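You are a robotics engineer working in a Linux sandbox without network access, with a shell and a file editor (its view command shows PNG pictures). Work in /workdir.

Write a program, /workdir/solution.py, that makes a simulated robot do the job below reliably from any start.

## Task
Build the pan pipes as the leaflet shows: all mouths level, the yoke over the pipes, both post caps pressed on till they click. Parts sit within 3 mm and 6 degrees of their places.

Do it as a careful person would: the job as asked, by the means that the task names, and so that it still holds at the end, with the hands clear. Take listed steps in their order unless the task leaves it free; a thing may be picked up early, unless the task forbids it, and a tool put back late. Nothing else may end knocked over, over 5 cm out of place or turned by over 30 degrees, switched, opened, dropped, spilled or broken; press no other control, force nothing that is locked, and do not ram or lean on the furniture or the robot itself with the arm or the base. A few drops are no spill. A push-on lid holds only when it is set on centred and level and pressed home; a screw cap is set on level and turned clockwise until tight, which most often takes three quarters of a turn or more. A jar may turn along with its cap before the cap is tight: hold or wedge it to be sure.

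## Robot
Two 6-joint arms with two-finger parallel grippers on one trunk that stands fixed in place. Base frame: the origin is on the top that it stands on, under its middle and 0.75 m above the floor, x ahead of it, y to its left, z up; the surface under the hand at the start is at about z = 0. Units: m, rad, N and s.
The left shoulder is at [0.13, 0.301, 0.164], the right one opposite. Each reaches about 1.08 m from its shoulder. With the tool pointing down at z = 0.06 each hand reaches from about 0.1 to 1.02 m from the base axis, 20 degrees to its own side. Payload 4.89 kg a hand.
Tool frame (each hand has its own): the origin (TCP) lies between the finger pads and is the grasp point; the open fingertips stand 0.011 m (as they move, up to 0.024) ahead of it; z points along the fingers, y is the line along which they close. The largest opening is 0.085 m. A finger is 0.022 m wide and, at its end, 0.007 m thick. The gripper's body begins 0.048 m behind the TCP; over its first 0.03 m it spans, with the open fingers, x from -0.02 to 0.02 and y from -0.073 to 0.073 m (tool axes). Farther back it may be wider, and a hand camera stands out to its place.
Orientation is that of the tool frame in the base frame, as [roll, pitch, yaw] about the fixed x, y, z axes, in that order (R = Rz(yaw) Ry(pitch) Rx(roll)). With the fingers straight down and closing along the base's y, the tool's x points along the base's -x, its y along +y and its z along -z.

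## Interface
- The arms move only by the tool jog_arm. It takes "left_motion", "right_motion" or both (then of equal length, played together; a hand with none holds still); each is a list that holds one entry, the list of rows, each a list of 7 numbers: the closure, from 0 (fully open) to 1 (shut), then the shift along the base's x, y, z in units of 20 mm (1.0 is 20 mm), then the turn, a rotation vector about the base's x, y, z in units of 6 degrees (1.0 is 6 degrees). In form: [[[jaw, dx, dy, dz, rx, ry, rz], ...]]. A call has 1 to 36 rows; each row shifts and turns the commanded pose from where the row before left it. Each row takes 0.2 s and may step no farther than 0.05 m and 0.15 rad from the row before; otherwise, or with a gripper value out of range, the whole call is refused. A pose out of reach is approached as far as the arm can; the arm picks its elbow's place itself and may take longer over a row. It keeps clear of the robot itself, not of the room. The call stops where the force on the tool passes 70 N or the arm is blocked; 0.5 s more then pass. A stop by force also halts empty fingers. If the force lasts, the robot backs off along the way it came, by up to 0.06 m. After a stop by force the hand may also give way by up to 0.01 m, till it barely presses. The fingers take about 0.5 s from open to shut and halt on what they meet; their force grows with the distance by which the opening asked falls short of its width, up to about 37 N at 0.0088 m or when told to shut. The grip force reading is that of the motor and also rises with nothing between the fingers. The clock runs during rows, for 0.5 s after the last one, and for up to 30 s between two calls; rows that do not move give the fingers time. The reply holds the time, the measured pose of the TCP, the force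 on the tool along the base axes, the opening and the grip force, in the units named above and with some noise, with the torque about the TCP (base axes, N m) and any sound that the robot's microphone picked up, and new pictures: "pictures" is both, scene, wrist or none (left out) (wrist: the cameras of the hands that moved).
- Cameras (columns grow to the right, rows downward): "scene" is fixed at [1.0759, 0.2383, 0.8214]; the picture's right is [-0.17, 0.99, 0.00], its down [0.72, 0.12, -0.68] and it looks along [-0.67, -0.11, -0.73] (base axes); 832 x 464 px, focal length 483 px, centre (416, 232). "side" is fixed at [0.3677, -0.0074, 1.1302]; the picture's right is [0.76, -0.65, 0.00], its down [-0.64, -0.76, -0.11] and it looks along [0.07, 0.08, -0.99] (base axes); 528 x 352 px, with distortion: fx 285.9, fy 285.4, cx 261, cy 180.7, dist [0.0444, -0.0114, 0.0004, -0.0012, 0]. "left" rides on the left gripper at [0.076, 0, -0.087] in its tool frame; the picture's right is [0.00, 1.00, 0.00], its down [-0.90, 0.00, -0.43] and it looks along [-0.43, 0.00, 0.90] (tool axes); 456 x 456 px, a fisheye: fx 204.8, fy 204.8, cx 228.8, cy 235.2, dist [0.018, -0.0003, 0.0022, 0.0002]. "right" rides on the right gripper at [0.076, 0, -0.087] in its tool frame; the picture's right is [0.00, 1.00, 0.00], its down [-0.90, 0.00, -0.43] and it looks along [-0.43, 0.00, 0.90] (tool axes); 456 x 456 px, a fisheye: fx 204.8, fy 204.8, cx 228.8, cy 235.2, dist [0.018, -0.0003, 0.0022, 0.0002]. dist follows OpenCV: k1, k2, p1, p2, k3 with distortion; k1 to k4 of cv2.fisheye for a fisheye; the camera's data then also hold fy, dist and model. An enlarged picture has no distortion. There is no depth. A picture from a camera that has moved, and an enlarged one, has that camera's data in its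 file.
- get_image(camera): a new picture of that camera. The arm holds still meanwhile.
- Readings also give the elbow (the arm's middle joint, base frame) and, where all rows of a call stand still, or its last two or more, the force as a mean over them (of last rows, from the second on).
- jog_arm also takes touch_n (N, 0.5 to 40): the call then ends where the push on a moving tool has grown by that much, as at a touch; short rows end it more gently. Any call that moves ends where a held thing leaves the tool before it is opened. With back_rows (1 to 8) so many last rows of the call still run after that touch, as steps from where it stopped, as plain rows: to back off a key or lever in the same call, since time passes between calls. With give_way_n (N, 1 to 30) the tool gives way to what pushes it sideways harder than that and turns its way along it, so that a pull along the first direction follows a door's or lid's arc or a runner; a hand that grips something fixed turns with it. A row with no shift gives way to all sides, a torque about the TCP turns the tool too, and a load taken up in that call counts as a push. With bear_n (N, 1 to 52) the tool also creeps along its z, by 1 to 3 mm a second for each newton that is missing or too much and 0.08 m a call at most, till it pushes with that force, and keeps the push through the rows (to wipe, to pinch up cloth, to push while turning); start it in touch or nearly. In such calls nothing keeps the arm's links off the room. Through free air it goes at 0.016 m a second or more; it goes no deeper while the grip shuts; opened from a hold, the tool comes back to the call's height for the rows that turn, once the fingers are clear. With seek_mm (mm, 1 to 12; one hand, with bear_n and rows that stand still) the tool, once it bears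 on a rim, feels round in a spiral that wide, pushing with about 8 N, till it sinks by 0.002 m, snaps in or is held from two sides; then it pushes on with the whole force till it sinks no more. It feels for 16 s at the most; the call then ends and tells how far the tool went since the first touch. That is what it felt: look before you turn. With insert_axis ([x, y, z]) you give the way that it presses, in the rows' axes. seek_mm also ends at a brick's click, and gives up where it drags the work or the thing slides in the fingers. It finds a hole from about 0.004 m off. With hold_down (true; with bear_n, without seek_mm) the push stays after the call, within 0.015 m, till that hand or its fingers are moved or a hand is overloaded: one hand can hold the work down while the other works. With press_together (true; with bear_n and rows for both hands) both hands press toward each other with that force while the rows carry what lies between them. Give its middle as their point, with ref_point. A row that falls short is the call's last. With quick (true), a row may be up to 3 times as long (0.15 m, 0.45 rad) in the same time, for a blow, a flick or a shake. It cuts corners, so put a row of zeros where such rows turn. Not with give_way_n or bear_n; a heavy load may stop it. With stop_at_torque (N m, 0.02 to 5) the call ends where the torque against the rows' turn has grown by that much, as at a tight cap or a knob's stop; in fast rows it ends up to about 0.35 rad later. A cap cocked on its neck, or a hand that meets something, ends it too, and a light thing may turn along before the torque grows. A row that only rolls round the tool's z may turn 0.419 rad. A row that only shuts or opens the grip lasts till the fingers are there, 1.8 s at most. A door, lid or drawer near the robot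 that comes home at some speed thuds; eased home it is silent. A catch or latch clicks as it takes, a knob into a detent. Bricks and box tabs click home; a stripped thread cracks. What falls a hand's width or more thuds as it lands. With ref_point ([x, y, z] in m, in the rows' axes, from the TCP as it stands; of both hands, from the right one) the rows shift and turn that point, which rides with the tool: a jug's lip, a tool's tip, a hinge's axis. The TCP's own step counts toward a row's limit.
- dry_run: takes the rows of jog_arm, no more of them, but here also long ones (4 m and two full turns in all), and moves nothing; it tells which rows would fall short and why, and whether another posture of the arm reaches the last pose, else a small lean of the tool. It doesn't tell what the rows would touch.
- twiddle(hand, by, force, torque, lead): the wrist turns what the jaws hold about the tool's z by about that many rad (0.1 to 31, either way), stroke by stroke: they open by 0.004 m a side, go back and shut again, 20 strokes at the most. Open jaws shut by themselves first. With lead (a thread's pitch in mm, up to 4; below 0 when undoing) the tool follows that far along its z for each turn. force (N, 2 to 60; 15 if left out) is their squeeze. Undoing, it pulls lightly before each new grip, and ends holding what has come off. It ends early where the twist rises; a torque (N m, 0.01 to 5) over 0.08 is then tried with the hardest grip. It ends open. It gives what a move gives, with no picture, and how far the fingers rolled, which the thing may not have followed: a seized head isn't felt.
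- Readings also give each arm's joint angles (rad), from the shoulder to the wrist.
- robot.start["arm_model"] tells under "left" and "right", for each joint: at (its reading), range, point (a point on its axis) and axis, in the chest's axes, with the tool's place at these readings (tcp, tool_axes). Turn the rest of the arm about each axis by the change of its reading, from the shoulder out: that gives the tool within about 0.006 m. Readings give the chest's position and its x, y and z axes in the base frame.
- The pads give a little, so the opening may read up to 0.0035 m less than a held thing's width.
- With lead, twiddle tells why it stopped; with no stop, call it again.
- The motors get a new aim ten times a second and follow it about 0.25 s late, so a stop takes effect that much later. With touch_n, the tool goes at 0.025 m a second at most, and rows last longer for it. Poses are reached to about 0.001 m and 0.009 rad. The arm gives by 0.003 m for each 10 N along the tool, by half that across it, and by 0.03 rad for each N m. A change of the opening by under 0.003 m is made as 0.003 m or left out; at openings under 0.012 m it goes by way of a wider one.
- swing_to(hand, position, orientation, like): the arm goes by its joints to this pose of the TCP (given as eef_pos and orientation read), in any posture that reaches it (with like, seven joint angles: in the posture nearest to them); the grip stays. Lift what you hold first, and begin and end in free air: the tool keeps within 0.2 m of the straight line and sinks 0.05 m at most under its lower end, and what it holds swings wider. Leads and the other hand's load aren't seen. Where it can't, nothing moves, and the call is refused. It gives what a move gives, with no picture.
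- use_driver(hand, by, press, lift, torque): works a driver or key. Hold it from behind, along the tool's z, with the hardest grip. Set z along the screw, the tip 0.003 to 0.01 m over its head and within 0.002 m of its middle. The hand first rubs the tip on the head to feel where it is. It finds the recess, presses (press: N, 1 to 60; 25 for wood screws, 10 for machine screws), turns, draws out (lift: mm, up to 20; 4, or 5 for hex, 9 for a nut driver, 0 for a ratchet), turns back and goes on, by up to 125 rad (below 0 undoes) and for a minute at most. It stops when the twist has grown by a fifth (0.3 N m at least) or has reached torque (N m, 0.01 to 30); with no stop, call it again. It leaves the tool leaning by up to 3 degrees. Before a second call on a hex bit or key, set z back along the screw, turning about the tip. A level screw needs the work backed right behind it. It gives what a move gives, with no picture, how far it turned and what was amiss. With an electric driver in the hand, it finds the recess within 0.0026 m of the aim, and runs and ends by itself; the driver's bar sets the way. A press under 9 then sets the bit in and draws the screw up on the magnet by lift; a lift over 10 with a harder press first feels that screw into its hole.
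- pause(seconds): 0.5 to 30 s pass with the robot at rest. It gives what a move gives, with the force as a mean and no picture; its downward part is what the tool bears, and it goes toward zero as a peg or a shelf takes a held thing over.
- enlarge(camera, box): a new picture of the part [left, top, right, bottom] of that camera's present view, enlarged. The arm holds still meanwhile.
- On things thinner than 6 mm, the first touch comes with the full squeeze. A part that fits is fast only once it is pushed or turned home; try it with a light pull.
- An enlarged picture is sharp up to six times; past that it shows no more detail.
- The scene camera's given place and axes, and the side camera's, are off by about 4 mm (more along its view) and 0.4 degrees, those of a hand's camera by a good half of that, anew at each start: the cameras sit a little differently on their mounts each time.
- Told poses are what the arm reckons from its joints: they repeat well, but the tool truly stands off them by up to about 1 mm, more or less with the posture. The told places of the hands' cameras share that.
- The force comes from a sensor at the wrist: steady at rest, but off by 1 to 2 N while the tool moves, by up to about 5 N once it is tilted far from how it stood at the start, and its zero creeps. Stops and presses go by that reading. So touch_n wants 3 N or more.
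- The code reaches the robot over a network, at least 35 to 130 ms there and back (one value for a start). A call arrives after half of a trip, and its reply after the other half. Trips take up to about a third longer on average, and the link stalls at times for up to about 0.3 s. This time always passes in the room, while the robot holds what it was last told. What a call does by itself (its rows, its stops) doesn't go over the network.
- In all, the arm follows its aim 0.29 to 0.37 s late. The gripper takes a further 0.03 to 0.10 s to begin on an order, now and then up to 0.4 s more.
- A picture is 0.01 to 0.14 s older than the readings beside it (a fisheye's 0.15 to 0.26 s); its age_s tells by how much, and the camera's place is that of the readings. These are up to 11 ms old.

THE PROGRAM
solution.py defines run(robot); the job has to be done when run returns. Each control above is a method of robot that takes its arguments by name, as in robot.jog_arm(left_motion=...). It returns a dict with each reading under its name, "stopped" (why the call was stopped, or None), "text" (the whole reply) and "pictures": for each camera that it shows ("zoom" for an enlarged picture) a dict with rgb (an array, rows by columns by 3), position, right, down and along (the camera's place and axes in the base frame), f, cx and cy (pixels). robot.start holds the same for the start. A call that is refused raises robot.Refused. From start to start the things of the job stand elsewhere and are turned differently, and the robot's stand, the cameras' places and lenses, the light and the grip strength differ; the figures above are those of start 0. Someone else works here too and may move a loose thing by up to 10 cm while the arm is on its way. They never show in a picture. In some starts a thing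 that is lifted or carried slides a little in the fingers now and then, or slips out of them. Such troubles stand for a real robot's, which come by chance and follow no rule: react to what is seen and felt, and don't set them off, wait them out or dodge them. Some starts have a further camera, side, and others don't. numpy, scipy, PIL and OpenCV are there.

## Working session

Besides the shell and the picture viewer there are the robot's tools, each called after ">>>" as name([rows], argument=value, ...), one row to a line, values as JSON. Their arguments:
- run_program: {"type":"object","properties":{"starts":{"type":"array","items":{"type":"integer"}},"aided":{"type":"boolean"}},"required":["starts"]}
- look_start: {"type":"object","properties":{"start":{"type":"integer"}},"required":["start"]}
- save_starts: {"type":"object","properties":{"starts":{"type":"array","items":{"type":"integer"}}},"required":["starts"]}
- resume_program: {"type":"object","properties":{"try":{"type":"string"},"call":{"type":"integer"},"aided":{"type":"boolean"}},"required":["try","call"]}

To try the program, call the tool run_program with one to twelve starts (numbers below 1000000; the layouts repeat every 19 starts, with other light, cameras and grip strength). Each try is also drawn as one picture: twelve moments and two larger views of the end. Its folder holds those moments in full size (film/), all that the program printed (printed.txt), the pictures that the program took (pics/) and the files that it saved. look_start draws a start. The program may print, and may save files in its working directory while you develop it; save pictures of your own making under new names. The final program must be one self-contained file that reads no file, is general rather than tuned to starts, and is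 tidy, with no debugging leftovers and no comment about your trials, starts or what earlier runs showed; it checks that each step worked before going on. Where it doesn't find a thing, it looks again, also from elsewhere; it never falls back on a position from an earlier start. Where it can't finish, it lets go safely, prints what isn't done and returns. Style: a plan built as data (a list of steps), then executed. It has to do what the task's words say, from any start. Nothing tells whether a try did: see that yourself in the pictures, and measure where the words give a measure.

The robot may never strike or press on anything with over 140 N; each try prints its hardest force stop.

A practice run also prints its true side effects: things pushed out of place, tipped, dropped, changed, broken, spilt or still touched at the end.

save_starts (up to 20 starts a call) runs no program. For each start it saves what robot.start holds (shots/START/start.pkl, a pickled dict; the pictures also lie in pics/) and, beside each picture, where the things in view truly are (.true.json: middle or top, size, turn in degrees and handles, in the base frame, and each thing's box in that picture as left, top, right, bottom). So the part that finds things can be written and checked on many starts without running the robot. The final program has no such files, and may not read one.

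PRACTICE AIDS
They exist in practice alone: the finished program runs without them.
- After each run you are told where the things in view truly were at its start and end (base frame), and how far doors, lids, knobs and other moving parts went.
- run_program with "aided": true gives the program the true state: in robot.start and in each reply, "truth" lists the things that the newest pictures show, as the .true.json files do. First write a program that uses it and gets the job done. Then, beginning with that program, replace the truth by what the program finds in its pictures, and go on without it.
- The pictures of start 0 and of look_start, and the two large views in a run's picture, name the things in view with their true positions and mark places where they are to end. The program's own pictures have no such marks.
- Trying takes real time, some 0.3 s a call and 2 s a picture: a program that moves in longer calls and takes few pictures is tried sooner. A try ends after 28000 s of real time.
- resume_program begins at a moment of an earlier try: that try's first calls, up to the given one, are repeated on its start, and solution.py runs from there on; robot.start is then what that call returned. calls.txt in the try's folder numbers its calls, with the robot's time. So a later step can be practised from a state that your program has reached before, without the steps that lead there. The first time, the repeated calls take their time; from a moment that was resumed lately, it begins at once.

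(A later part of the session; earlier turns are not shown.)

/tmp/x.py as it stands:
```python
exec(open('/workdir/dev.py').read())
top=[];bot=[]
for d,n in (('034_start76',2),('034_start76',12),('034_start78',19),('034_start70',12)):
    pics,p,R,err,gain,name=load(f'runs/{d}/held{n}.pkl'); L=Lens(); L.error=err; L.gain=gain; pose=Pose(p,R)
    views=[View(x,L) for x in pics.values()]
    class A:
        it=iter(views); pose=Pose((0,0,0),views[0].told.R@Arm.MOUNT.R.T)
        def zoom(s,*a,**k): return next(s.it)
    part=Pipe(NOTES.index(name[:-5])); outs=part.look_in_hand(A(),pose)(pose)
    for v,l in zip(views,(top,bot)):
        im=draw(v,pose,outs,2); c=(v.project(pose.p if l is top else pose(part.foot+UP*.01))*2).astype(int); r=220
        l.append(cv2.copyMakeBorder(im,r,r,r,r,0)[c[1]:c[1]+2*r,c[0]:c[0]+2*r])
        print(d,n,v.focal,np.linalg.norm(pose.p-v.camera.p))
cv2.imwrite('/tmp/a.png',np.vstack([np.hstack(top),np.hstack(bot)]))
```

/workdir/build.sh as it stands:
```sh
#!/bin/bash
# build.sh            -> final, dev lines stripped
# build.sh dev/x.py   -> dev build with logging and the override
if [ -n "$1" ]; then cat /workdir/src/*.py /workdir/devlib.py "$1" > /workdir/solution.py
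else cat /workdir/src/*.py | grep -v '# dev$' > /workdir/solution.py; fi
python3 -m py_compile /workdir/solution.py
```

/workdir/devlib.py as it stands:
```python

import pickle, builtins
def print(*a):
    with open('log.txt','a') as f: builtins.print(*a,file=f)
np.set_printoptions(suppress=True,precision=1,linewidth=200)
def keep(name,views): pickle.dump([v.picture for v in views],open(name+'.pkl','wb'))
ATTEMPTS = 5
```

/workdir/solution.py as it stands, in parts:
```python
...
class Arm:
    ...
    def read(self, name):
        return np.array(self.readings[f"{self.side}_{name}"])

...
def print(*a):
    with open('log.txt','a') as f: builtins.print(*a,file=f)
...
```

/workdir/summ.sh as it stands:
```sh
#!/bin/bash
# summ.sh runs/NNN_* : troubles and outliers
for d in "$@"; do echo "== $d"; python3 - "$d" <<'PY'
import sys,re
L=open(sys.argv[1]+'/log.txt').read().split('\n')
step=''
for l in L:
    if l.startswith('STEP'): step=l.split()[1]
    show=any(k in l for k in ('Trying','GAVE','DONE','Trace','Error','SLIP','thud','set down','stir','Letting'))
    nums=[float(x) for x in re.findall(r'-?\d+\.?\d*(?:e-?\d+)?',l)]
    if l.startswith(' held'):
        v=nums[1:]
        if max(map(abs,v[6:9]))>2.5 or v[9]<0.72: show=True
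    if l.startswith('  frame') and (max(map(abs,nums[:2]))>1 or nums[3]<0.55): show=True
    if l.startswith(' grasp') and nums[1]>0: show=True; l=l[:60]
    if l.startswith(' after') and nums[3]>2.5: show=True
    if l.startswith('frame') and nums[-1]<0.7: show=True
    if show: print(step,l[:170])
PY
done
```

>>> run_program(starts=[118,124,125,126,127,128,129,130])

```text
start 118: the program ran to its end; ended at 590 s after 337 calls; force stops 0; side effects: none; picture: runs/042_start118/film.png
truly, at the start (base frame, m): do pipe middle [0.405, 0.32, 0.096], turned -90.0 degrees; re pipe middle [0.305, -0.1, 0.087], turned -90.0 degrees; mi pipe middle [0.305, 0.39, 0.079], turned -90.0 degrees; fa pipe middle [0.405, -0.17, 0.075], turned -90.0 degrees; sol pipe middle [0.305, 0.32, 0.069], turned -90.0 degrees; la pipe middle [0.305, -0.24, 0.063], turned -90.0 degrees; si pipe middle [0.305, 0.46, 0.057], turned -90.0 degrees; high do pipe middle [0.405, -0.1, 0.055], turned -90.0 degrees; high re pipe middle [0.405, 0.39, 0.051], turned -90.0 degrees; pipe yoke middle [0.215, 0.11, 0.025], turned -90.0 degrees; post cap middle [0.16, 0.347, 0.017], turned 33.0 degrees; post cap middle [0.198, -0.145, 0.017], turned 97.0 degrees; pan pipe frame middle [0.36, 0.11, 0.09], turned -90.0 degrees; battery charger middle [0.578, 0.02, 0.014], turned -90.0 degrees; bar lamp plug middle [0.745, 0.51, 0.075], turned -90.0 degrees; electric pencil sharpener start key middle [0.555, 0.262, 0.112], slid to -0.0 (shut 0.0, open 0.003)
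truly, at the end (base frame, m): do pipe middle [0.36, 0.192, 0.11], turned -90.0 degrees; re pipe middle [0.36, 0.171, 0.119], turned -90.0 degrees; mi pipe middle [0.36, 0.151, 0.127], turned -90.0 degrees; fa pipe middle [0.36, 0.13, 0.131], turned -90.0 degrees; sol pipe middle [0.36, 0.11, 0.137], turned -90.0 degrees; la pipe middle [0.361, 0.089, 0.143], turned -90.0 degrees; si pipe middle [0.361, 0.068, 0.148], turned -90.0 degrees; high do pipe middle [0.36, 0.049, 0.151], turned -90.0 degrees; high re pipe middle [0.361, 0.028, 0.155], turned -90.0 degrees; pipe yoke middle [0.36, 0.11, 0.159], turned -90.0 degrees; post cap middle [0.36, 0.004, 0.171], turned 33.0 degrees; post cap middle [0.36, 0.216, 0.171], turned 97.0 degrees; pan pipe frame middle [0.36, 0.11, 0.09], turned -90.0 degrees; record card middle [0.23, -0.917, 0.001], turned -86.0 degrees; card terminal six key middle [0.259, -0.784, 0.028], slid to -0.0 (shut 0.0, open 0.003); card terminal three key middle [0.28, -0.784, 0.028], slid to -0.0 (shut 0.0, open 0.003)
truly, parts that move: electric pencil sharpener start key slides from 0 (shut) to 3 (open) mm: -0 at the start, -0 to -0 on the way, -0 at the end; electric pencil sharpener shavings drawer slides from 0 (shut) to 70 (open) mm: 0 at the start, 0 to 0 on the way, 0 at the end; label printer battery cover turns from 0 (shut) to 115 (open) degrees: 0 at the start, 0 to 0 on the way, 0 at the end; label printer letter q key slides from 0 (shut) to 3 (open) mm: -0 at the start, -0 to -0 on the way, -0 at the end; label printer letter w key slides from 0 (shut) to 3 (open) mm: -0 at the start, -0 to -0 on the way, -0 at the end; label printer letter a key slides from 0 (shut) to 3 (open) mm: -0 at the start, -0 to -0 on the way, -0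 at the end; card terminal six key slides from 0 (shut) to 3 (open) mm: -0 at the start, -0 to -0 on the way, -0 at the end; card terminal three key slides from 0 (shut) to 3 (open) mm: -0 at the start, -0 to -0 on the way, -0 at the end

start 124: the program ran to its end; ended at 598 s after 341 calls; force stops 0; side effects: none; picture: runs/042_start124/film.png
truly, at the start (base frame, m): do pipe middle [0.405, 0.37, 0.096], turned -90.0 degrees; re pipe middle [0.305, -0.05, 0.087], turned -90.0 degrees; mi pipe middle [0.305, 0.44, 0.079], turned -90.0 degrees; fa pipe middle [0.405, -0.12, 0.075], turned -90.0 degrees; sol pipe middle [0.305, 0.37, 0.069], turned -90.0 degrees; la pipe middle [0.305, -0.19, 0.063], turned -90.0 degrees; si pipe middle [0.305, 0.51, 0.057], turned -90.0 degrees; high do pipe middle [0.405, -0.05, 0.055], turned -90.0 degrees; high re pipe middle [0.405, 0.44, 0.051], turned -90.0 degrees; pipe yoke middle [0.215, 0.16, 0.025], turned -90.0 degrees; post cap middle [0.146, 0.188, 0.008], turned 139.0 degrees; post cap middle [0.287, 0.201, 0.017], turned -126.0 degrees; pan pipe frame middle [0.36, 0.16, 0.09], turned -90.0 degrees; battery charger middle [0.578, 0.07, 0.014], turned -90.0 degrees; battery charger plug middle [0.745, 0.0, 0.075], turned -90.0 degrees; pan pipe work board middle [0.325, 0.16, 0.016], turned -90.0 degrees
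truly, at the end (base frame, m): do pipe middle [0.36, 0.241, 0.11], turned -90.0 degrees; re pipe middle [0.36, 0.221, 0.119], turned -90.0 degrees; mi pipe middle [0.361, 0.201, 0.127], turned -103.0 degrees; fa pipe middle [0.36, 0.18, 0.131], turned -90.0 degrees; sol pipe middle [0.36, 0.159, 0.137], turned -74.0 degrees; la pipe middle [0.36, 0.139, 0.143], turned -90.0 degrees; si pipe middle [0.36, 0.119, 0.148], turned -90.0 degrees; high do pipe middle [0.36, 0.098, 0.151], turned -90.0 degrees; high re pipe middle [0.36, 0.078, 0.155], turned -90.0 degrees; pipe yoke middle [0.361, 0.16, 0.159], turned -90.0 degrees; post cap middle [0.36, 0.054, 0.171], turned 139.0 degrees; post cap middle [0.36, 0.266, 0.171], turned -88.0 degrees; pan pipe frame middle [0.36, 0.16, 0.09], turned -90.0 degrees; rubber stamp middle [0.23, -1.0, 0.034], turned -90.0 degrees; pan pipe work board middle [0.325, 0.16, 0.016], turned -90.0 degrees; record card middle [0.23, -0.867, 0.001], turned -86.0 degrees
truly, parts that move: card terminal three key slides from 0 (shut) to 3 (open) mm: -0 at the start, -0 to -0 on the way, -0 at the end; card terminal six key slides from 0 (shut) to 3 (open) mm: -0 at the start, -0 to -0 on the way, -0 at the end; electric pencil sharpener start key slides from 0 (shut) to 3 (open) mm: -0 at the start, -0 to -0 on the way, -0 at the end; electric pencil sharpener shavings drawer slides from 0 (shut) to 70 (open) mm: 0 at the start, 0 to 0 on the way, 0 at the end; label printer battery cover turns from 0 (shut) to 115 (open) degrees: 0 at the start, 0 to 0 on the way, 0 at the end; label printer letter q key slides from 0 (shut) to 3 (open) mm: -0 at the start, -0 to -0 on the way, -0 at the end; label printer letter w key slides from 0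 (shut) to 3 (open) mm: -0 at the start, -0 to -0 on the way, -0 at the end; label printer letter a key slides from 0 (shut) to 3 (open) mm: -0 at the start, -0 to -0 on the way, -0 at the end

start 125: the program ran to its end; ended at 562 s after 310 calls; force stops 0; side effects: none; picture: runs/042_start125/film.png
truly, at the start (base frame, m): do pipe middle [0.405, 0.32, 0.096], turned -90.0 degrees; re pipe middle [0.305, -0.1, 0.087], turned -90.0 degrees; mi pipe middle [0.305, 0.39, 0.079], turned -90.0 degrees; fa pipe middle [0.405, -0.17, 0.075], turned -90.0 degrees; sol pipe middle [0.305, 0.32, 0.069], turned -90.0 degrees; la pipe middle [0.305, -0.24, 0.063], turned -90.0 degrees; si pipe middle [0.305, 0.46, 0.057], turned -90.0 degrees; high do pipe middle [0.405, -0.1, 0.055], turned -90.0 degrees; high re pipe middle [0.405, 0.39, 0.051], turned -90.0 degrees; pipe yoke middle [0.215, 0.11, 0.025], turned -90.0 degrees; post cap middle [0.439, 0.34, 0.017], turned -115.0 degrees; post cap middle [0.168, 0.099, 0.017], turned 178.0 degrees; pan pipe frame middle [0.36, 0.11, 0.09], turned -90.0 degrees; pan pipe work board middle [0.325, 0.11, 0.016], turned -90.0 degrees; electric pencil sharpener start key middle [0.555, 0.262, 0.112], slid to -0.0 (shut 0.0, open 0.003); battery charger middle [0.578, 0.02, 0.014], turned -90.0 degrees
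truly, at the end (base frame, m): do pipe middle [0.36, 0.192, 0.11], turned -90.0 degrees; re pipe middle [0.36, 0.171, 0.119], turned -90.0 degrees; mi pipe middle [0.36, 0.151, 0.127], turned -90.0 degrees; fa pipe middle [0.361, 0.13, 0.131], turned -90.0 degrees; sol pipe middle [0.36, 0.11, 0.137], turned -90.0 degrees; la pipe middle [0.361, 0.089, 0.143], turned -91.0 degrees; si pipe middle [0.36, 0.069, 0.148], turned -90.0 degrees; high do pipe middle [0.36, 0.049, 0.151], turned -90.0 degrees; high re pipe middle [0.36, 0.028, 0.155], turned -90.0 degrees; pipe yoke middle [0.36, 0.11, 0.159], turned -90.0 degrees; post cap middle [0.36, 0.216, 0.171], turned 155.0 degrees; post cap middle [0.36, 0.004, 0.171], turned -101.0 degrees; pan pipe frame middle [0.36, 0.11, 0.09], turned -90.0 degrees; record card middle [0.23, -0.917, 0.001], turned -86.0 degrees; card terminal six key middle [0.259, -0.784, 0.028], slid to -0.0 (shut 0.0, open 0.003); card terminal three key middle [0.28, -0.784, 0.028], slid to -0.0 (shut 0.0, open 0.003)
truly, parts that move: electric pencil sharpener start key slides from 0 (shut) to 3 (open) mm: -0 at the start, -0 to -0 on the way, -0 at the end; card terminal five key slides from 0 (shut) to 3 (open) mm: -0 at the start, -0 to -0 on the way, -0 at the end; card terminal eight key slides from 0 (shut) to 3 (open) mm: -0 at the start, -0 to -0 on the way, -0 at the end; card terminal one key slides from 0 (shut) to 3 (open) mm: -0 at the start, -0 to -0 on the way, -0 at the end; card terminal zero key slides from 0 (shut) to 3 (open) mm: -0 at the start, -0 to -0 on the way, -0 at the end; card terminal four key slides from 0 (shut) to 3 (open) mm: -0 at the start, -0 to -0 on the way, -0 at the end; electric pencil sharpener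 shavings drawer slides from 0 (shut) to 70 (open) mm: 0 at the start, 0 to 0 on the way, 0 at the end; label printer battery cover turns from 0 (shut) to 115 (open) degrees: 0 at the start, 0 to 0 on the way, 0 at the end

start 126: the program ran to its end; ended at 652 s after 441 calls; force stops 0; side effects: none; picture: runs/042_start126/film.png
truly, at the start (base frame, m): do pipe middle [0.405, 0.52, 0.096], turned -90.0 degrees; re pipe middle [0.305, 0.1, 0.087], turned -90.0 degrees; mi pipe middle [0.305, 0.59, 0.079], turned -90.0 degrees; fa pipe middle [0.405, 0.03, 0.075], turned -90.0 degrees; sol pipe middle [0.305, 0.52, 0.069], turned -90.0 degrees; la pipe middle [0.305, -0.04, 0.063], turned -90.0 degrees; si pipe middle [0.305, 0.66, 0.057], turned -90.0 degrees; high do pipe middle [0.405, 0.1, 0.055], turned -90.0 degrees; high re pipe middle [0.405, 0.59, 0.051], turned -90.0 degrees; pipe yoke middle [0.215, 0.31, 0.025], turned -90.0 degrees; post cap middle [0.147, 0.316, 0.008], turned -9.0 degrees; post cap middle [0.379, 0.149, 0.017], turned -76.0 degrees; electric pencil sharpener start key middle [0.555, 0.462, 0.112], slid to -0.0 (shut 0.0, open 0.003); electric pencil sharpener middle [0.59, 0.45, 0.055], turned -90.0 degrees; pan pipe frame middle [0.36, 0.31, 0.09], turned -90.0 degrees; electric pencil sharpener shavings drawer middle [0.579, 0.45, 0.019], slid to 0.0 (shut 0.0, open 0.07)
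truly, at the end (base frame, m): do pipe middle [0.36, 0.392, 0.11], turned -90.0 degrees; re pipe middle [0.361, 0.372, 0.119], turned -90.0 degrees; mi pipe middle [0.36, 0.351, 0.127], turned -90.0 degrees; fa pipe middle [0.36, 0.331, 0.131], turned -91.0 degrees; sol pipe middle [0.36, 0.31, 0.137], turned -90.0 degrees; la pipe middle [0.36, 0.29, 0.143], turned -90.0 degrees; si pipe middle [0.36, 0.269, 0.148], turned -90.0 degrees; high do pipe middle [0.361, 0.249, 0.151], turned -90.0 degrees; high re pipe middle [0.36, 0.228, 0.155], turned -90.0 degrees; pipe yoke middle [0.36, 0.309, 0.159], turned -90.0 degrees; post cap middle [0.36, 0.204, 0.171], turned -16.0 degrees; post cap middle [0.36, 0.416, 0.171], turned -75.0 degrees; pan pipe frame middle [0.36, 0.31, 0.09], turned -90.0 degrees; rubber stamp middle [0.23, -0.85, 0.034], turned -90.0 degrees; pan pipe work board middle [0.325, 0.31, 0.016], turned -90.0 degrees; battery charger middle [0.578, 0.22, 0.014], turned -90.0 degrees
truly, parts that move: electric pencil sharpener start key slides from 0 (shut) to 3 (open) mm: -0 at the start, -0 to -0 on the way, -0 at the end; electric pencil sharpener shavings drawer slides from 0 (shut) to 70 (open) mm: 0 at the start, 0 to 0 on the way, 0 at the end; label printer battery cover turns from 0 (shut) to 115 (open) degrees: 0 at the start, 0 to 0 on the way, 0 at the end; label printer letter q key slides from 0 (shut) to 3 (open) mm: -0 at the start, -0 to -0 on the way, -0 at the end; label printer letter w key slides from 0 (shut) to 3 (open) mm: -0 at the start, -0 to -0 on the way, -0 at the end; label printer letter a key slides from 0 (shut) to 3 (open) mm: -0 at the start, -0 to -0 on the way, -0 at the end; label printer letter z key slides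 from 0 (shut) to 3 (open) mm: -0 at the start, -0 to -0 on the way, -0 at the end; label printer power key slides from 0 (shut) to 3 (open) mm: -0 at the start, -0 to -0 on the way, -0 at the end

start 127: the program ran to its end; ended at 595 s after 335 calls; force stops 0; side effects: none; picture: runs/042_start127/film.png
truly, at the start (base frame, m): do pipe middle [0.405, 0.37, 0.096], turned -90.0 degrees; re pipe middle [0.305, -0.05, 0.087], turned -90.0 degrees; mi pipe middle [0.305, 0.44, 0.079], turned -90.0 degrees; fa pipe middle [0.405, -0.12, 0.075], turned -90.0 degrees; sol pipe middle [0.305, 0.37, 0.069], turned -90.0 degrees; la pipe middle [0.305, -0.19, 0.063], turned -90.0 degrees; si pipe middle [0.305, 0.51, 0.057], turned -90.0 degrees; high do pipe middle [0.405, -0.05, 0.055], turned -90.0 degrees; high re pipe middle [0.405, 0.44, 0.051], turned -90.0 degrees; pipe yoke middle [0.215, 0.16, 0.025], turned -90.0 degrees; post cap middle [0.184, 0.433, 0.017], turned -4.0 degrees; post cap middle [0.429, 0.19, 0.017], turned -79.0 degrees; bar lamp arm middle [0.475, 0.946, 0.322], turned to -0.0 degrees (shut 0.0, open 50.0); pan pipe frame middle [0.36, 0.16, 0.09], turned -90.0 degrees; battery charger middle [0.578, 0.07, 0.014], turned -90.0 degrees; electric pencil sharpener start key middle [0.555, 0.312, 0.112], slid to -0.0 (shut 0.0, open 0.003)
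truly, at the end (base frame, m): do pipe middle [0.36, 0.241, 0.11], turned -90.0 degrees; re pipe middle [0.36, 0.222, 0.119], turned -90.0 degrees; mi pipe middle [0.36, 0.201, 0.127], turned -90.0 degrees; fa pipe middle [0.36, 0.18, 0.131], turned -90.0 degrees; sol pipe middle [0.36, 0.16, 0.137], turned -90.0 degrees; la pipe middle [0.36, 0.139, 0.143], turned -90.0 degrees; si pipe middle [0.36, 0.119, 0.148], turned -90.0 degrees; high do pipe middle [0.36, 0.099, 0.151], turned -90.0 degrees; high re pipe middle [0.36, 0.078, 0.155], turned -90.0 degrees; pipe yoke middle [0.36, 0.16, 0.159], turned -90.0 degrees; post cap middle [0.36, 0.266, 0.171], turned -56.0 degrees; post cap middle [0.36, 0.054, 0.171], turned -77.0 degrees; pan pipe frame middle [0.36, 0.16, 0.09], turned -90.0 degrees; rubber stamp middle [0.23, -1.0, 0.034], turned -90.0 degrees; pan pipe work board middle [0.325, 0.16, 0.016], turned -90.0 degrees; record card middle [0.23, -0.867, 0.001], turned -86.0 degrees
truly, parts that move: bar lamp arm turns from 0 (shut) to 50 (open) degrees: -0 at the start, -0 to -0 on the way, -0 at the end; electric pencil sharpener start key slides from 0 (shut) to 3 (open) mm: -0 at the start, -0 to -0 on the way, -0 at the end; bar lamp switch turns from 0 (shut) to 24 (open) degrees: -0 at the start, -0 to -0 on the way, -0 at the end; electric pencil sharpener shavings drawer slides from 0 (shut) to 70 (open) mm: 0 at the start, 0 to 0 on the way, 0 at the end; label printer battery cover turns from 0 (shut) to 115 (open) degrees: 0 at the start, 0 to 0 on the way, 0 at the end; label printer letter q key slides from 0 (shut) to 3 (open) mm: -0 at the start, -0 to -0 on the way, -0 at the end; label printer letter w key slides from 0 (shut) to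 3 (open) mm: -0 at the start, -0 to -0 on the way, -0 at the end; label printer letter a key slides from 0 (shut) to 3 (open) mm: -0 at the start, -0 to -0 on the way, -0 at the end

start 128: the program ran to its end; ended at 539 s after 313 calls; force stops 0; side effects: none; picture: runs/042_start128/film.png
truly, at the start (base frame, m): do pipe middle [0.405, 0.37, 0.096], turned -90.0 degrees; re pipe middle [0.305, -0.05, 0.087], turned -90.0 degrees; mi pipe middle [0.305, 0.44, 0.079], turned -90.0 degrees; fa pipe middle [0.405, -0.12, 0.075], turned -90.0 degrees; sol pipe middle [0.305, 0.37, 0.069], turned -90.0 degrees; la pipe middle [0.305, -0.19, 0.063], turned -90.0 degrees; si pipe middle [0.305, 0.51, 0.057], turned -90.0 degrees; high do pipe middle [0.405, -0.05, 0.055], turned -90.0 degrees; high re pipe middle [0.405, 0.44, 0.051], turned -90.0 degrees; pipe yoke middle [0.215, 0.16, 0.025], turned -90.0 degrees; post cap middle [0.331, 0.556, 0.017], turned 78.0 degrees; post cap middle [0.22, -0.221, 0.017], turned -52.0 degrees; headphones middle [0.122, 0.795, 0.02], turned 100.0 degrees; pan pipe frame middle [0.36, 0.16, 0.09], turned -90.0 degrees; battery charger front bay spring middle [0.575, 0.095, 0.024], slid to -0.0 (shut 0.0, open 0.003); battery charger middle [0.578, 0.07, 0.014], turned -90.0 degrees
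truly, at the end (base frame, m): do pipe middle [0.36, 0.242, 0.11], turned -73.0 degrees; re pipe middle [0.36, 0.221, 0.119], turned -108.0 degrees; mi pipe middle [0.36, 0.201, 0.127], turned -75.0 degrees; fa pipe middle [0.36, 0.18, 0.131], turned -90.0 degrees; sol pipe middle [0.36, 0.16, 0.137], turned -90.0 degrees; la pipe middle [0.36, 0.14, 0.143], turned -72.0 degrees; si pipe middle [0.36, 0.119, 0.148], turned -90.0 degrees; high do pipe middle [0.36, 0.098, 0.151], turned -104.0 degrees; high re pipe middle [0.36, 0.078, 0.155], turned -90.0 degrees; pipe yoke middle [0.361, 0.159, 0.159], turned -90.0 degrees; post cap middle [0.36, 0.054, 0.171], turned 75.0 degrees; post cap middle [0.36, 0.266, 0.171], turned -51.0 degrees; pan pipe frame middle [0.36, 0.16, 0.09], turned -90.0 degrees; rubber stamp middle [0.23, -1.0, 0.034], turned -90.0 degrees; pan pipe work board middle [0.325, 0.16, 0.016], turned -90.0 degrees; record card middle [0.23, -0.867, 0.001], turned -86.0 degrees
truly, parts that move: battery charger front bay spring slides from 0 (shut) to 3 (open) mm: -0 at the start, -0 to -0 on the way, -0 at the end; bar lamp arm turns from 0 (shut) to 50 (open) degrees: -0 at the start, -0 to -0 on the way, -0 at the end; electric pencil sharpener start key slides from 0 (shut) to 3 (open) mm: -0 at the start, -0 to -0 on the way, -0 at the end; electric pencil sharpener shavings drawer slides from 0 (shut) to 70 (open) mm: 0 at the start, 0 to 0 on the way, 0 at the end; label printer battery cover turns from 0 (shut) to 115 (open) degrees: 0 at the start, 0 to 0 on the way, 0 at the end; label printer letter q key slides from 0 (shut) to 3 (open) mm: -0 at the start, -0 to -0 on the way, -0 at the end; label printer letter w key slides from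 0 (shut) to 3 (open) mm: -0 at the start, -0 to -0 on the way, -0 at the end; label printer letter a key slides from 0 (shut) to 3 (open) mm: -0 at the start, -0 to -0 on the way, -0 at the end

start 129: the program ran to its end; ended at 656 s after 373 calls; force stops 0; side effects: none; picture: runs/042_start129/film.png
truly, at the start (base frame, m): do pipe middle [0.405, 0.52, 0.096], turned -90.0 degrees; re pipe middle [0.305, 0.1, 0.087], turned -90.0 degrees; mi pipe middle [0.305, 0.59, 0.079], turned -90.0 degrees; fa pipe middle [0.405, 0.03, 0.075], turned -90.0 degrees; sol pipe middle [0.305, 0.52, 0.069], turned -90.0 degrees; la pipe middle [0.305, -0.04, 0.063], turned -90.0 degrees; si pipe middle [0.305, 0.66, 0.057], turned -90.0 degrees; high do pipe middle [0.405, 0.1, 0.055], turned -90.0 degrees; high re pipe middle [0.405, 0.59, 0.051], turned -90.0 degrees; pipe yoke middle [0.215, 0.31, 0.025], turned -90.0 degrees; post cap middle [0.46, 0.366, 0.017], turned 125.0 degrees; post cap middle [0.425, -0.027, 0.017], turned -144.0 degrees; headphones middle [0.122, 0.945, 0.02], turned 100.0 degrees; bar lamp arm middle [0.475, 1.096, 0.322], turned to -0.0 degrees (shut 0.0, open 50.0); bar lamp middle [0.475, 0.995, 0.142], turned 0.0 degrees; bar lamp switch middle [0.44, 0.995, 0.023], turned to -0.0 degrees (shut 0.0, open 24.0)
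truly, at the end (base frame, m): do pipe middle [0.36, 0.392, 0.11], turned -90.0 degrees; re pipe middle [0.36, 0.371, 0.119], turned -90.0 degrees; mi pipe middle [0.361, 0.351, 0.127], turned -81.0 degrees; fa pipe middle [0.361, 0.33, 0.131], turned -90.0 degrees; sol pipe middle [0.36, 0.31, 0.137], turned -76.0 degrees; la pipe middle [0.36, 0.289, 0.143], turned -90.0 degrees; si pipe middle [0.361, 0.269, 0.148], turned -90.0 degrees; high do pipe middle [0.361, 0.249, 0.151], turned -90.0 degrees; high re pipe middle [0.361, 0.228, 0.155], turned -105.0 degrees; pipe yoke middle [0.36, 0.309, 0.159], turned -90.0 degrees; post cap middle [0.36, 0.416, 0.171], turned 82.0 degrees; post cap middle [0.36, 0.204, 0.171], turned 179.0 degrees; pan pipe frame middle [0.36, 0.31, 0.09], turned -90.0 degrees; rubber stamp middle [0.23, -0.85, 0.034], turned -90.0 degrees; pan pipe work board middle [0.325, 0.31, 0.016], turned -90.0 degrees; battery charger middle [0.578, 0.22, 0.014], turned -90.0 degrees
truly, parts that move: bar lamp arm turns from 0 (shut) to 50 (open) degrees: -0 at the start, -0 to -0 on the way, -0 at the end; bar lamp switch turns from 0 (shut) to 24 (open) degrees: -0 at the start, -0 to -0 on the way, -0 at the end; electric pencil sharpener start key slides from 0 (shut) to 3 (open) mm: -0 at the start, -0 to -0 on the way, -0 at the end; electric pencil sharpener shavings drawer slides from 0 (shut) to 70 (open) mm: 0 at the start, 0 to 0 on the way, 0 at the end; label printer battery cover turns from 0 (shut) to 115 (open) degrees: 0 at the start, 0 to 0 on the way, 0 at the end; label printer letter q key slides from 0 (shut) to 3 (open) mm: -0 at the start, -0 to -0 on the way, -0 at the end; label printer letter w key slides from 0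 (shut) to 3 (open) mm: -0 at the start, -0 to -0 on the way, -0 at the end; label printer letter a key slides from 0 (shut) to 3 (open) mm: -0 at the start, -0 to -0 on the way, -0 at the end

start 130: the program ran to its end; ended at 630 s after 340 calls; force stops 0; side effects: none; picture: runs/042_start130/film.png
truly, at the start (base frame, m): do pipe middle [0.405, 0.37, 0.096], turned -90.0 degrees; re pipe middle [0.305, -0.05, 0.087], turned -90.0 degrees; mi pipe middle [0.305, 0.44, 0.079], turned -90.0 degrees; fa pipe middle [0.405, -0.12, 0.075], turned -90.0 degrees; sol pipe middle [0.305, 0.37, 0.069], turned -90.0 degrees; la pipe middle [0.305, -0.19, 0.063], turned -90.0 degrees; si pipe middle [0.305, 0.51, 0.057], turned -90.0 degrees; high do pipe middle [0.405, -0.05, 0.055], turned -90.0 degrees; high re pipe middle [0.405, 0.44, 0.051], turned -90.0 degrees; pipe yoke middle [0.215, 0.16, 0.025], turned -90.0 degrees; post cap middle [0.435, 0.164, 0.017], turned 51.0 degrees; post cap middle [0.249, -0.012, 0.017], turned 6.0 degrees; pan pipe frame middle [0.36, 0.16, 0.09], turned -90.0 degrees; electric pencil sharpener start key middle [0.555, 0.312, 0.112], slid to -0.0 (shut 0.0, open 0.003); pan pipe work board middle [0.325, 0.16, 0.016], turned -90.0 degrees; battery charger front bay spring middle [0.575, 0.095, 0.024], slid to -0.0 (shut 0.0, open 0.003)
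truly, at the end (base frame, m): do pipe middle [0.36, 0.242, 0.11], turned -90.0 degrees; re pipe middle [0.36, 0.221, 0.119], turned -90.0 degrees; mi pipe middle [0.36, 0.201, 0.127], turned -90.0 degrees; fa pipe middle [0.361, 0.181, 0.131], turned -101.0 degrees; sol pipe middle [0.36, 0.16, 0.137], turned -90.0 degrees; la pipe middle [0.36, 0.139, 0.143], turned -90.0 degrees; si pipe middle [0.36, 0.119, 0.148], turned -106.0 degrees; high do pipe middle [0.36, 0.098, 0.151], turned -90.0 degrees; high re pipe middle [0.36, 0.078, 0.155], turned -90.0 degrees; pipe yoke middle [0.36, 0.159, 0.159], turned -90.0 degrees; post cap middle [0.36, 0.054, 0.171], turned 52.0 degrees; post cap middle [0.36, 0.266, 0.171], turned 10.0 degrees; pan pipe frame middle [0.36, 0.16, 0.09], turned -90.0 degrees; rubber stamp middle [0.23, -1.0, 0.034], turned -90.0 degrees; pan pipe work board middle [0.325, 0.16, 0.016], turned -90.0 degrees; record card middle [0.23, -0.867, 0.001], turned -86.0 degrees
truly, parts that move: electric pencil sharpener start key slides from 0 (shut) to 3 (open) mm: -0 at the start, -0 to -0 on the way, -0 at the end; battery charger front bay spring slides from 0 (shut) to 3 (open) mm: -0 at the start, -0 to -0 on the way, -0 at the end; card terminal six key slides from 0 (shut) to 3 (open) mm: -0 at the start, -0 to -0 on the way, -0 at the end; card terminal three key slides from 0 (shut) to 3 (open) mm: -0 at the start, -0 to -0 on the way, -0 at the end; electric pencil sharpener shavings drawer slides from 0 (shut) to 70 (open) mm: 0 at the start, 0 to 0 on the way, 0 at the end; battery charger back bay spring slides from 0 (shut) to 3 (open) mm: -0 at the start, -0 to -0 on the way, -0 at the end; label printer battery cover turns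 from 0 (shut) to 115 (open) degrees: 0 at the start, 0 to 0 on the way, 0 at the end; label printer letter q key slides from 0 (shut) to 3 (open) mm: -0 at the start, -0 to -0 on the way, -0 at the end
```

```bash
cd /workdir; ./summ.sh runs/042_* | cut -c1-150; ./build.sh; python3 -m pyflakes solution.py 2>&1 | head; wc -l solution.py; awk 'length>130' solution.py | wc -l; grep -n -E 'pickle|keep\(|print\(' solution.py; python3 - <<'E'
import ast,re
s=open('/workdir/solution.py').read()
t=ast.parse(s)
names=set()
for n in ast.walk(t):
    if isinstance(n,(ast.FunctionDef,ast.ClassDef)): names.add(n.name)
    if isinstance(n,ast.Name) and isinstance(n.ctx,ast.Store): names.add(n.id)
    if isinstance(n,ast.Attribute) and isinstance(n.ctx,ast.Store): names.add(n.attr)
    if isinstance(n,ast.alias): names.add(n.asname or n.name)
print([n for n in names if len(re.findall(r'\b'+n+r'\b',s))<2])
for f in ast.walk(t):
    if isinstance(f,ast.FunctionDef):
        st={n.id for n in ast.walk(f) if isinstance(n,ast.Name) and isinstance(n.ctx,ast.Store)}|{a.arg for a in f.args.args}
        ld={n.id for n in ast.walk(f) if isinstance(n,ast.Name) and isinstance(n.ctx,ast.Load)}
        u=st-ld-{'_','self'}
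        if u: print(f.name,u)
E
```

```text
== runs/042_start118
14  grasp post cap 142 30 1.21 9.0 32.0
14  set down [188.6 139.6  24. ] [  0.  142.5  30. ] 0.06681073347093411
16 DONE 589.6
== runs/042_start124
12  grasp post cap 22 30 1.25 9.0 32.0
12  set down [245.2 188.6  24. ] [ 0.  60.  30.1] 0.06651071676121562
12  held 21 [ 0.2  0.4 -2.7] [0. 0. 0.] [ 0.2  0.4 -2.7] 0.93 0.016 0 0
14  grasp post cap 180 15 1.2 0.0 32.0
14  set down [185.4 148.4  24. ] [  0.  179.8  15.2] 0.06690329397295097
16 DONE 598.0
== runs/042_start125
16 DONE 561.5
== runs/042_start126
11  grasp yoke 90 22 1.06 9.0 46.0
12  grasp post cap 53 15 1.14 9.0 32.0
12  set down [464.6 139.7  24. ] [ 0.  52.3 15.1] 0.1574190882606694
14  grasp post cap 142 38 1.56 7.5 32.0
14  grasp post cap 142 38 2.07 0.0 32.0
14  set down [184.6 140.1  24. ] [  0.  142.6  37.8] 0.1261104741177526
16 DONE 651.9
== runs/042_start127
12  grasp post cap 165 30 1.18 9.0 32.0
12  set down [385.1 509.4  24. ] [  0.  165.2  30.2] 0.06650283180299103
14  grasp post cap 180 30 1.37 9.0 32.0
14  set down [185.5 149.2  24. ] [  0.  179.9  30.1] 0.2464029686232137
16 DONE 594.7
== runs/042_start128
16 DONE 539.0
== runs/042_start129
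11  grasp yoke 90 22 1.06 9.0 46.0
12  grasp post cap 135 15 1.14 9.0 32.0
12 Trying to put on the first cap: the post cap is not where it was.
12  grasp post cap 135 15 1.14 9.0 32.0
12  set down [464.6 160.1  24. ] [ 0. 90. 15.] 0.09654486515877259
16 DONE 656.4
== runs/042_start130
2  after [359.1 241.9  27.6] 4.4 [ 0.5 -0.1  0.6] 0.2
3  after [359.4 221.1  45. ] 4.0 [1.  0.  1.1] 0.2
4  after [359.1 200.7  62.6] 5.7 [1.1 0.9 0.6] 0.1
8  after [359.4 119.  106.3] 6.1 [0.6 0.1 1. ] 0.1
9  after [358.5  97.9 110.4] 5.4 [1.  0.5 0.6] 0.3
10  after [358.7  77.4 119.8] 5.8 [ 0.9 -0.1  0.9] 0.2
14  grasp post cap 180 22 1.21 9.0 32.0
14  set down [204.6 149.7  24. ] [  0.  179.8  22. ] 0.2464419334789948
16 DONE 630.1
python3.13: No module named pyflakes
1778 solution.py
1
1764:            print(f"Trying to {name}: {trouble}.")
1775:                print(f"Letting go: {trouble}.")
1776:            print("Not done:", "; ".join(name for name, *_ in PLAN[number:]))
1778:    print("The pan pipes are built.")
['__mul__', 'run', '__call__']
find_yoke {'share'}
```

```bash
cd /workdir && awk '/^STEP 8/{f=1} /^STEP 10/{exit} f' runs/042_start130/log.txt | grep -E 'after|STEP|spot'; awk '/^STEP 12/{f=1} /set down/{if(f)exit} f' runs/042_start129/log.txt | cut -c1-160; awk 'length>125' solution.py
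```

```text
STEP 8 set in the si pipe 341.4
  spot [ 0.1 -0.5 -0. ] -0.3 0.57 1.0
  spot [0.2 0.2 0. ] 0.1 0.42 1.0
 after [359.4 119.  106.3] 6.1 [0.6 0.1 1. ] 0.1
 after [359.1 118.5  99.6] -0.6 [0.5 0.3 3.7] 0.1
  spot [-0.6 -0.4  0. ] -0.2 0.55 1.0
STEP 9 set in the high do pipe 382.4
  spot [0.1 0.6 0. ] -0.4 0.52 1.0
  spot [0.1 0.1 0. ] 0.0 0.27 1.0
 after [358.5  97.9 110.4] 5.4 [1.  0.5 0.6] 0.3
 after [359.   97.6 104.7] -0.3 [ 0.2 -0.2  4. ] 0.3
  spot [ 0.5 -0.7  0. ] -0.4 0.52 1.0
STEP 12 put on the first cap 447.2
 grasp post cap 135 15 1.14 9.0 32.0
  cap [445.1 345.   24. ] 0.02 0.0
Trying to put on the first cap: the post cap is not where it was.
find frame [359.4 310.    0. ] -89.9353935555497 0.13477837
frame [359.7 309.8   0. ] -90.18041929797988 0.86
caps [(0.29, array([460.4, 302.1,  24. ])), (0.27, array([424.8, -25.9,  24. ])), (0.09, array([390.5, 192.1,  37. ])), (0.08, array([390.5, 240.1,  37. ])), (0
glints [array([460.4, 301. ,  24. ]), array([425.5, -26.9,  24. ]), array([390.1, 193.1,  37. ]), array([390.7, 240. ,  37. ]), array([390.2, 425.5,  37. ])]
  attitude [460.  301.7  17.4] 0.0 0.3 [68. 52. 41. 40. 34. 32. 36. 33. 35. 33. 26. 31. 33. 37. 38. 36. 31. 33. 31. 27. 36. 31. 31. 37. 35. 40.]
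 grasp post cap 135 15 1.14 9.0 32.0
  cap [460.6 301.5  24. ] 1.0 1.0
  cap [460.6 301.5  24. ] 1.0 1.0
 width 0.0158 24.5 [ 1.9 -0.2  1. ]
        view.layers["stray"] = np.where(clear & ~ndimage.binary_dilation(hidden, np.ones((5, 5))), view.layer("gold"), np.nan)
    return np.select([gold > np.where(light > 0.65, 0.06, 0.15), np.isnan(gold) | (gold > 0.01) & (light > 0.75)], [1, 0], -1)
    return posed(middles[best], leaning(np.arctan2(axis[1], axis[0]), np.arccos(axis[2])), length) if scores.max() > 0.2 else None
                  for score, place in zip(scores[scores > 0.06], grid.points[scores > 0.06]) if low.query(place[:2])[0] > 0.005]
    profile = [(PIN_RADIUS, SHOULDER + 0.001 + yoked * 0.004), (PIN_RADIUS, PIN_TOP - 0.0007), (PIN_RADIUS - 0.0007, PIN_TOP)]
            edge for x, radius in holes for edge in hole_outlines(view, pose, layer, np.array([x, 0, 0]), radius, YOKE_THICK)]
                        cramp = 0.001 / room + 0.002 / (gape - part.WIDTH) + (20 + 80 * part.askew) * self.overhang(tool, gape)
            tips = [arm.pose(block((-0.011, s * grasp.gape / 2, FINGERTIP), (0.011, s * (grasp.gape / 2 + 0.015), FINGERTIP)))
            fitted, share = fit_pose(start.shifted(-UP * sink), outlines, part.DOUBT_IN_HAND, (0.005, 0.003, 0.002, 0.001, 0.0007))
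```

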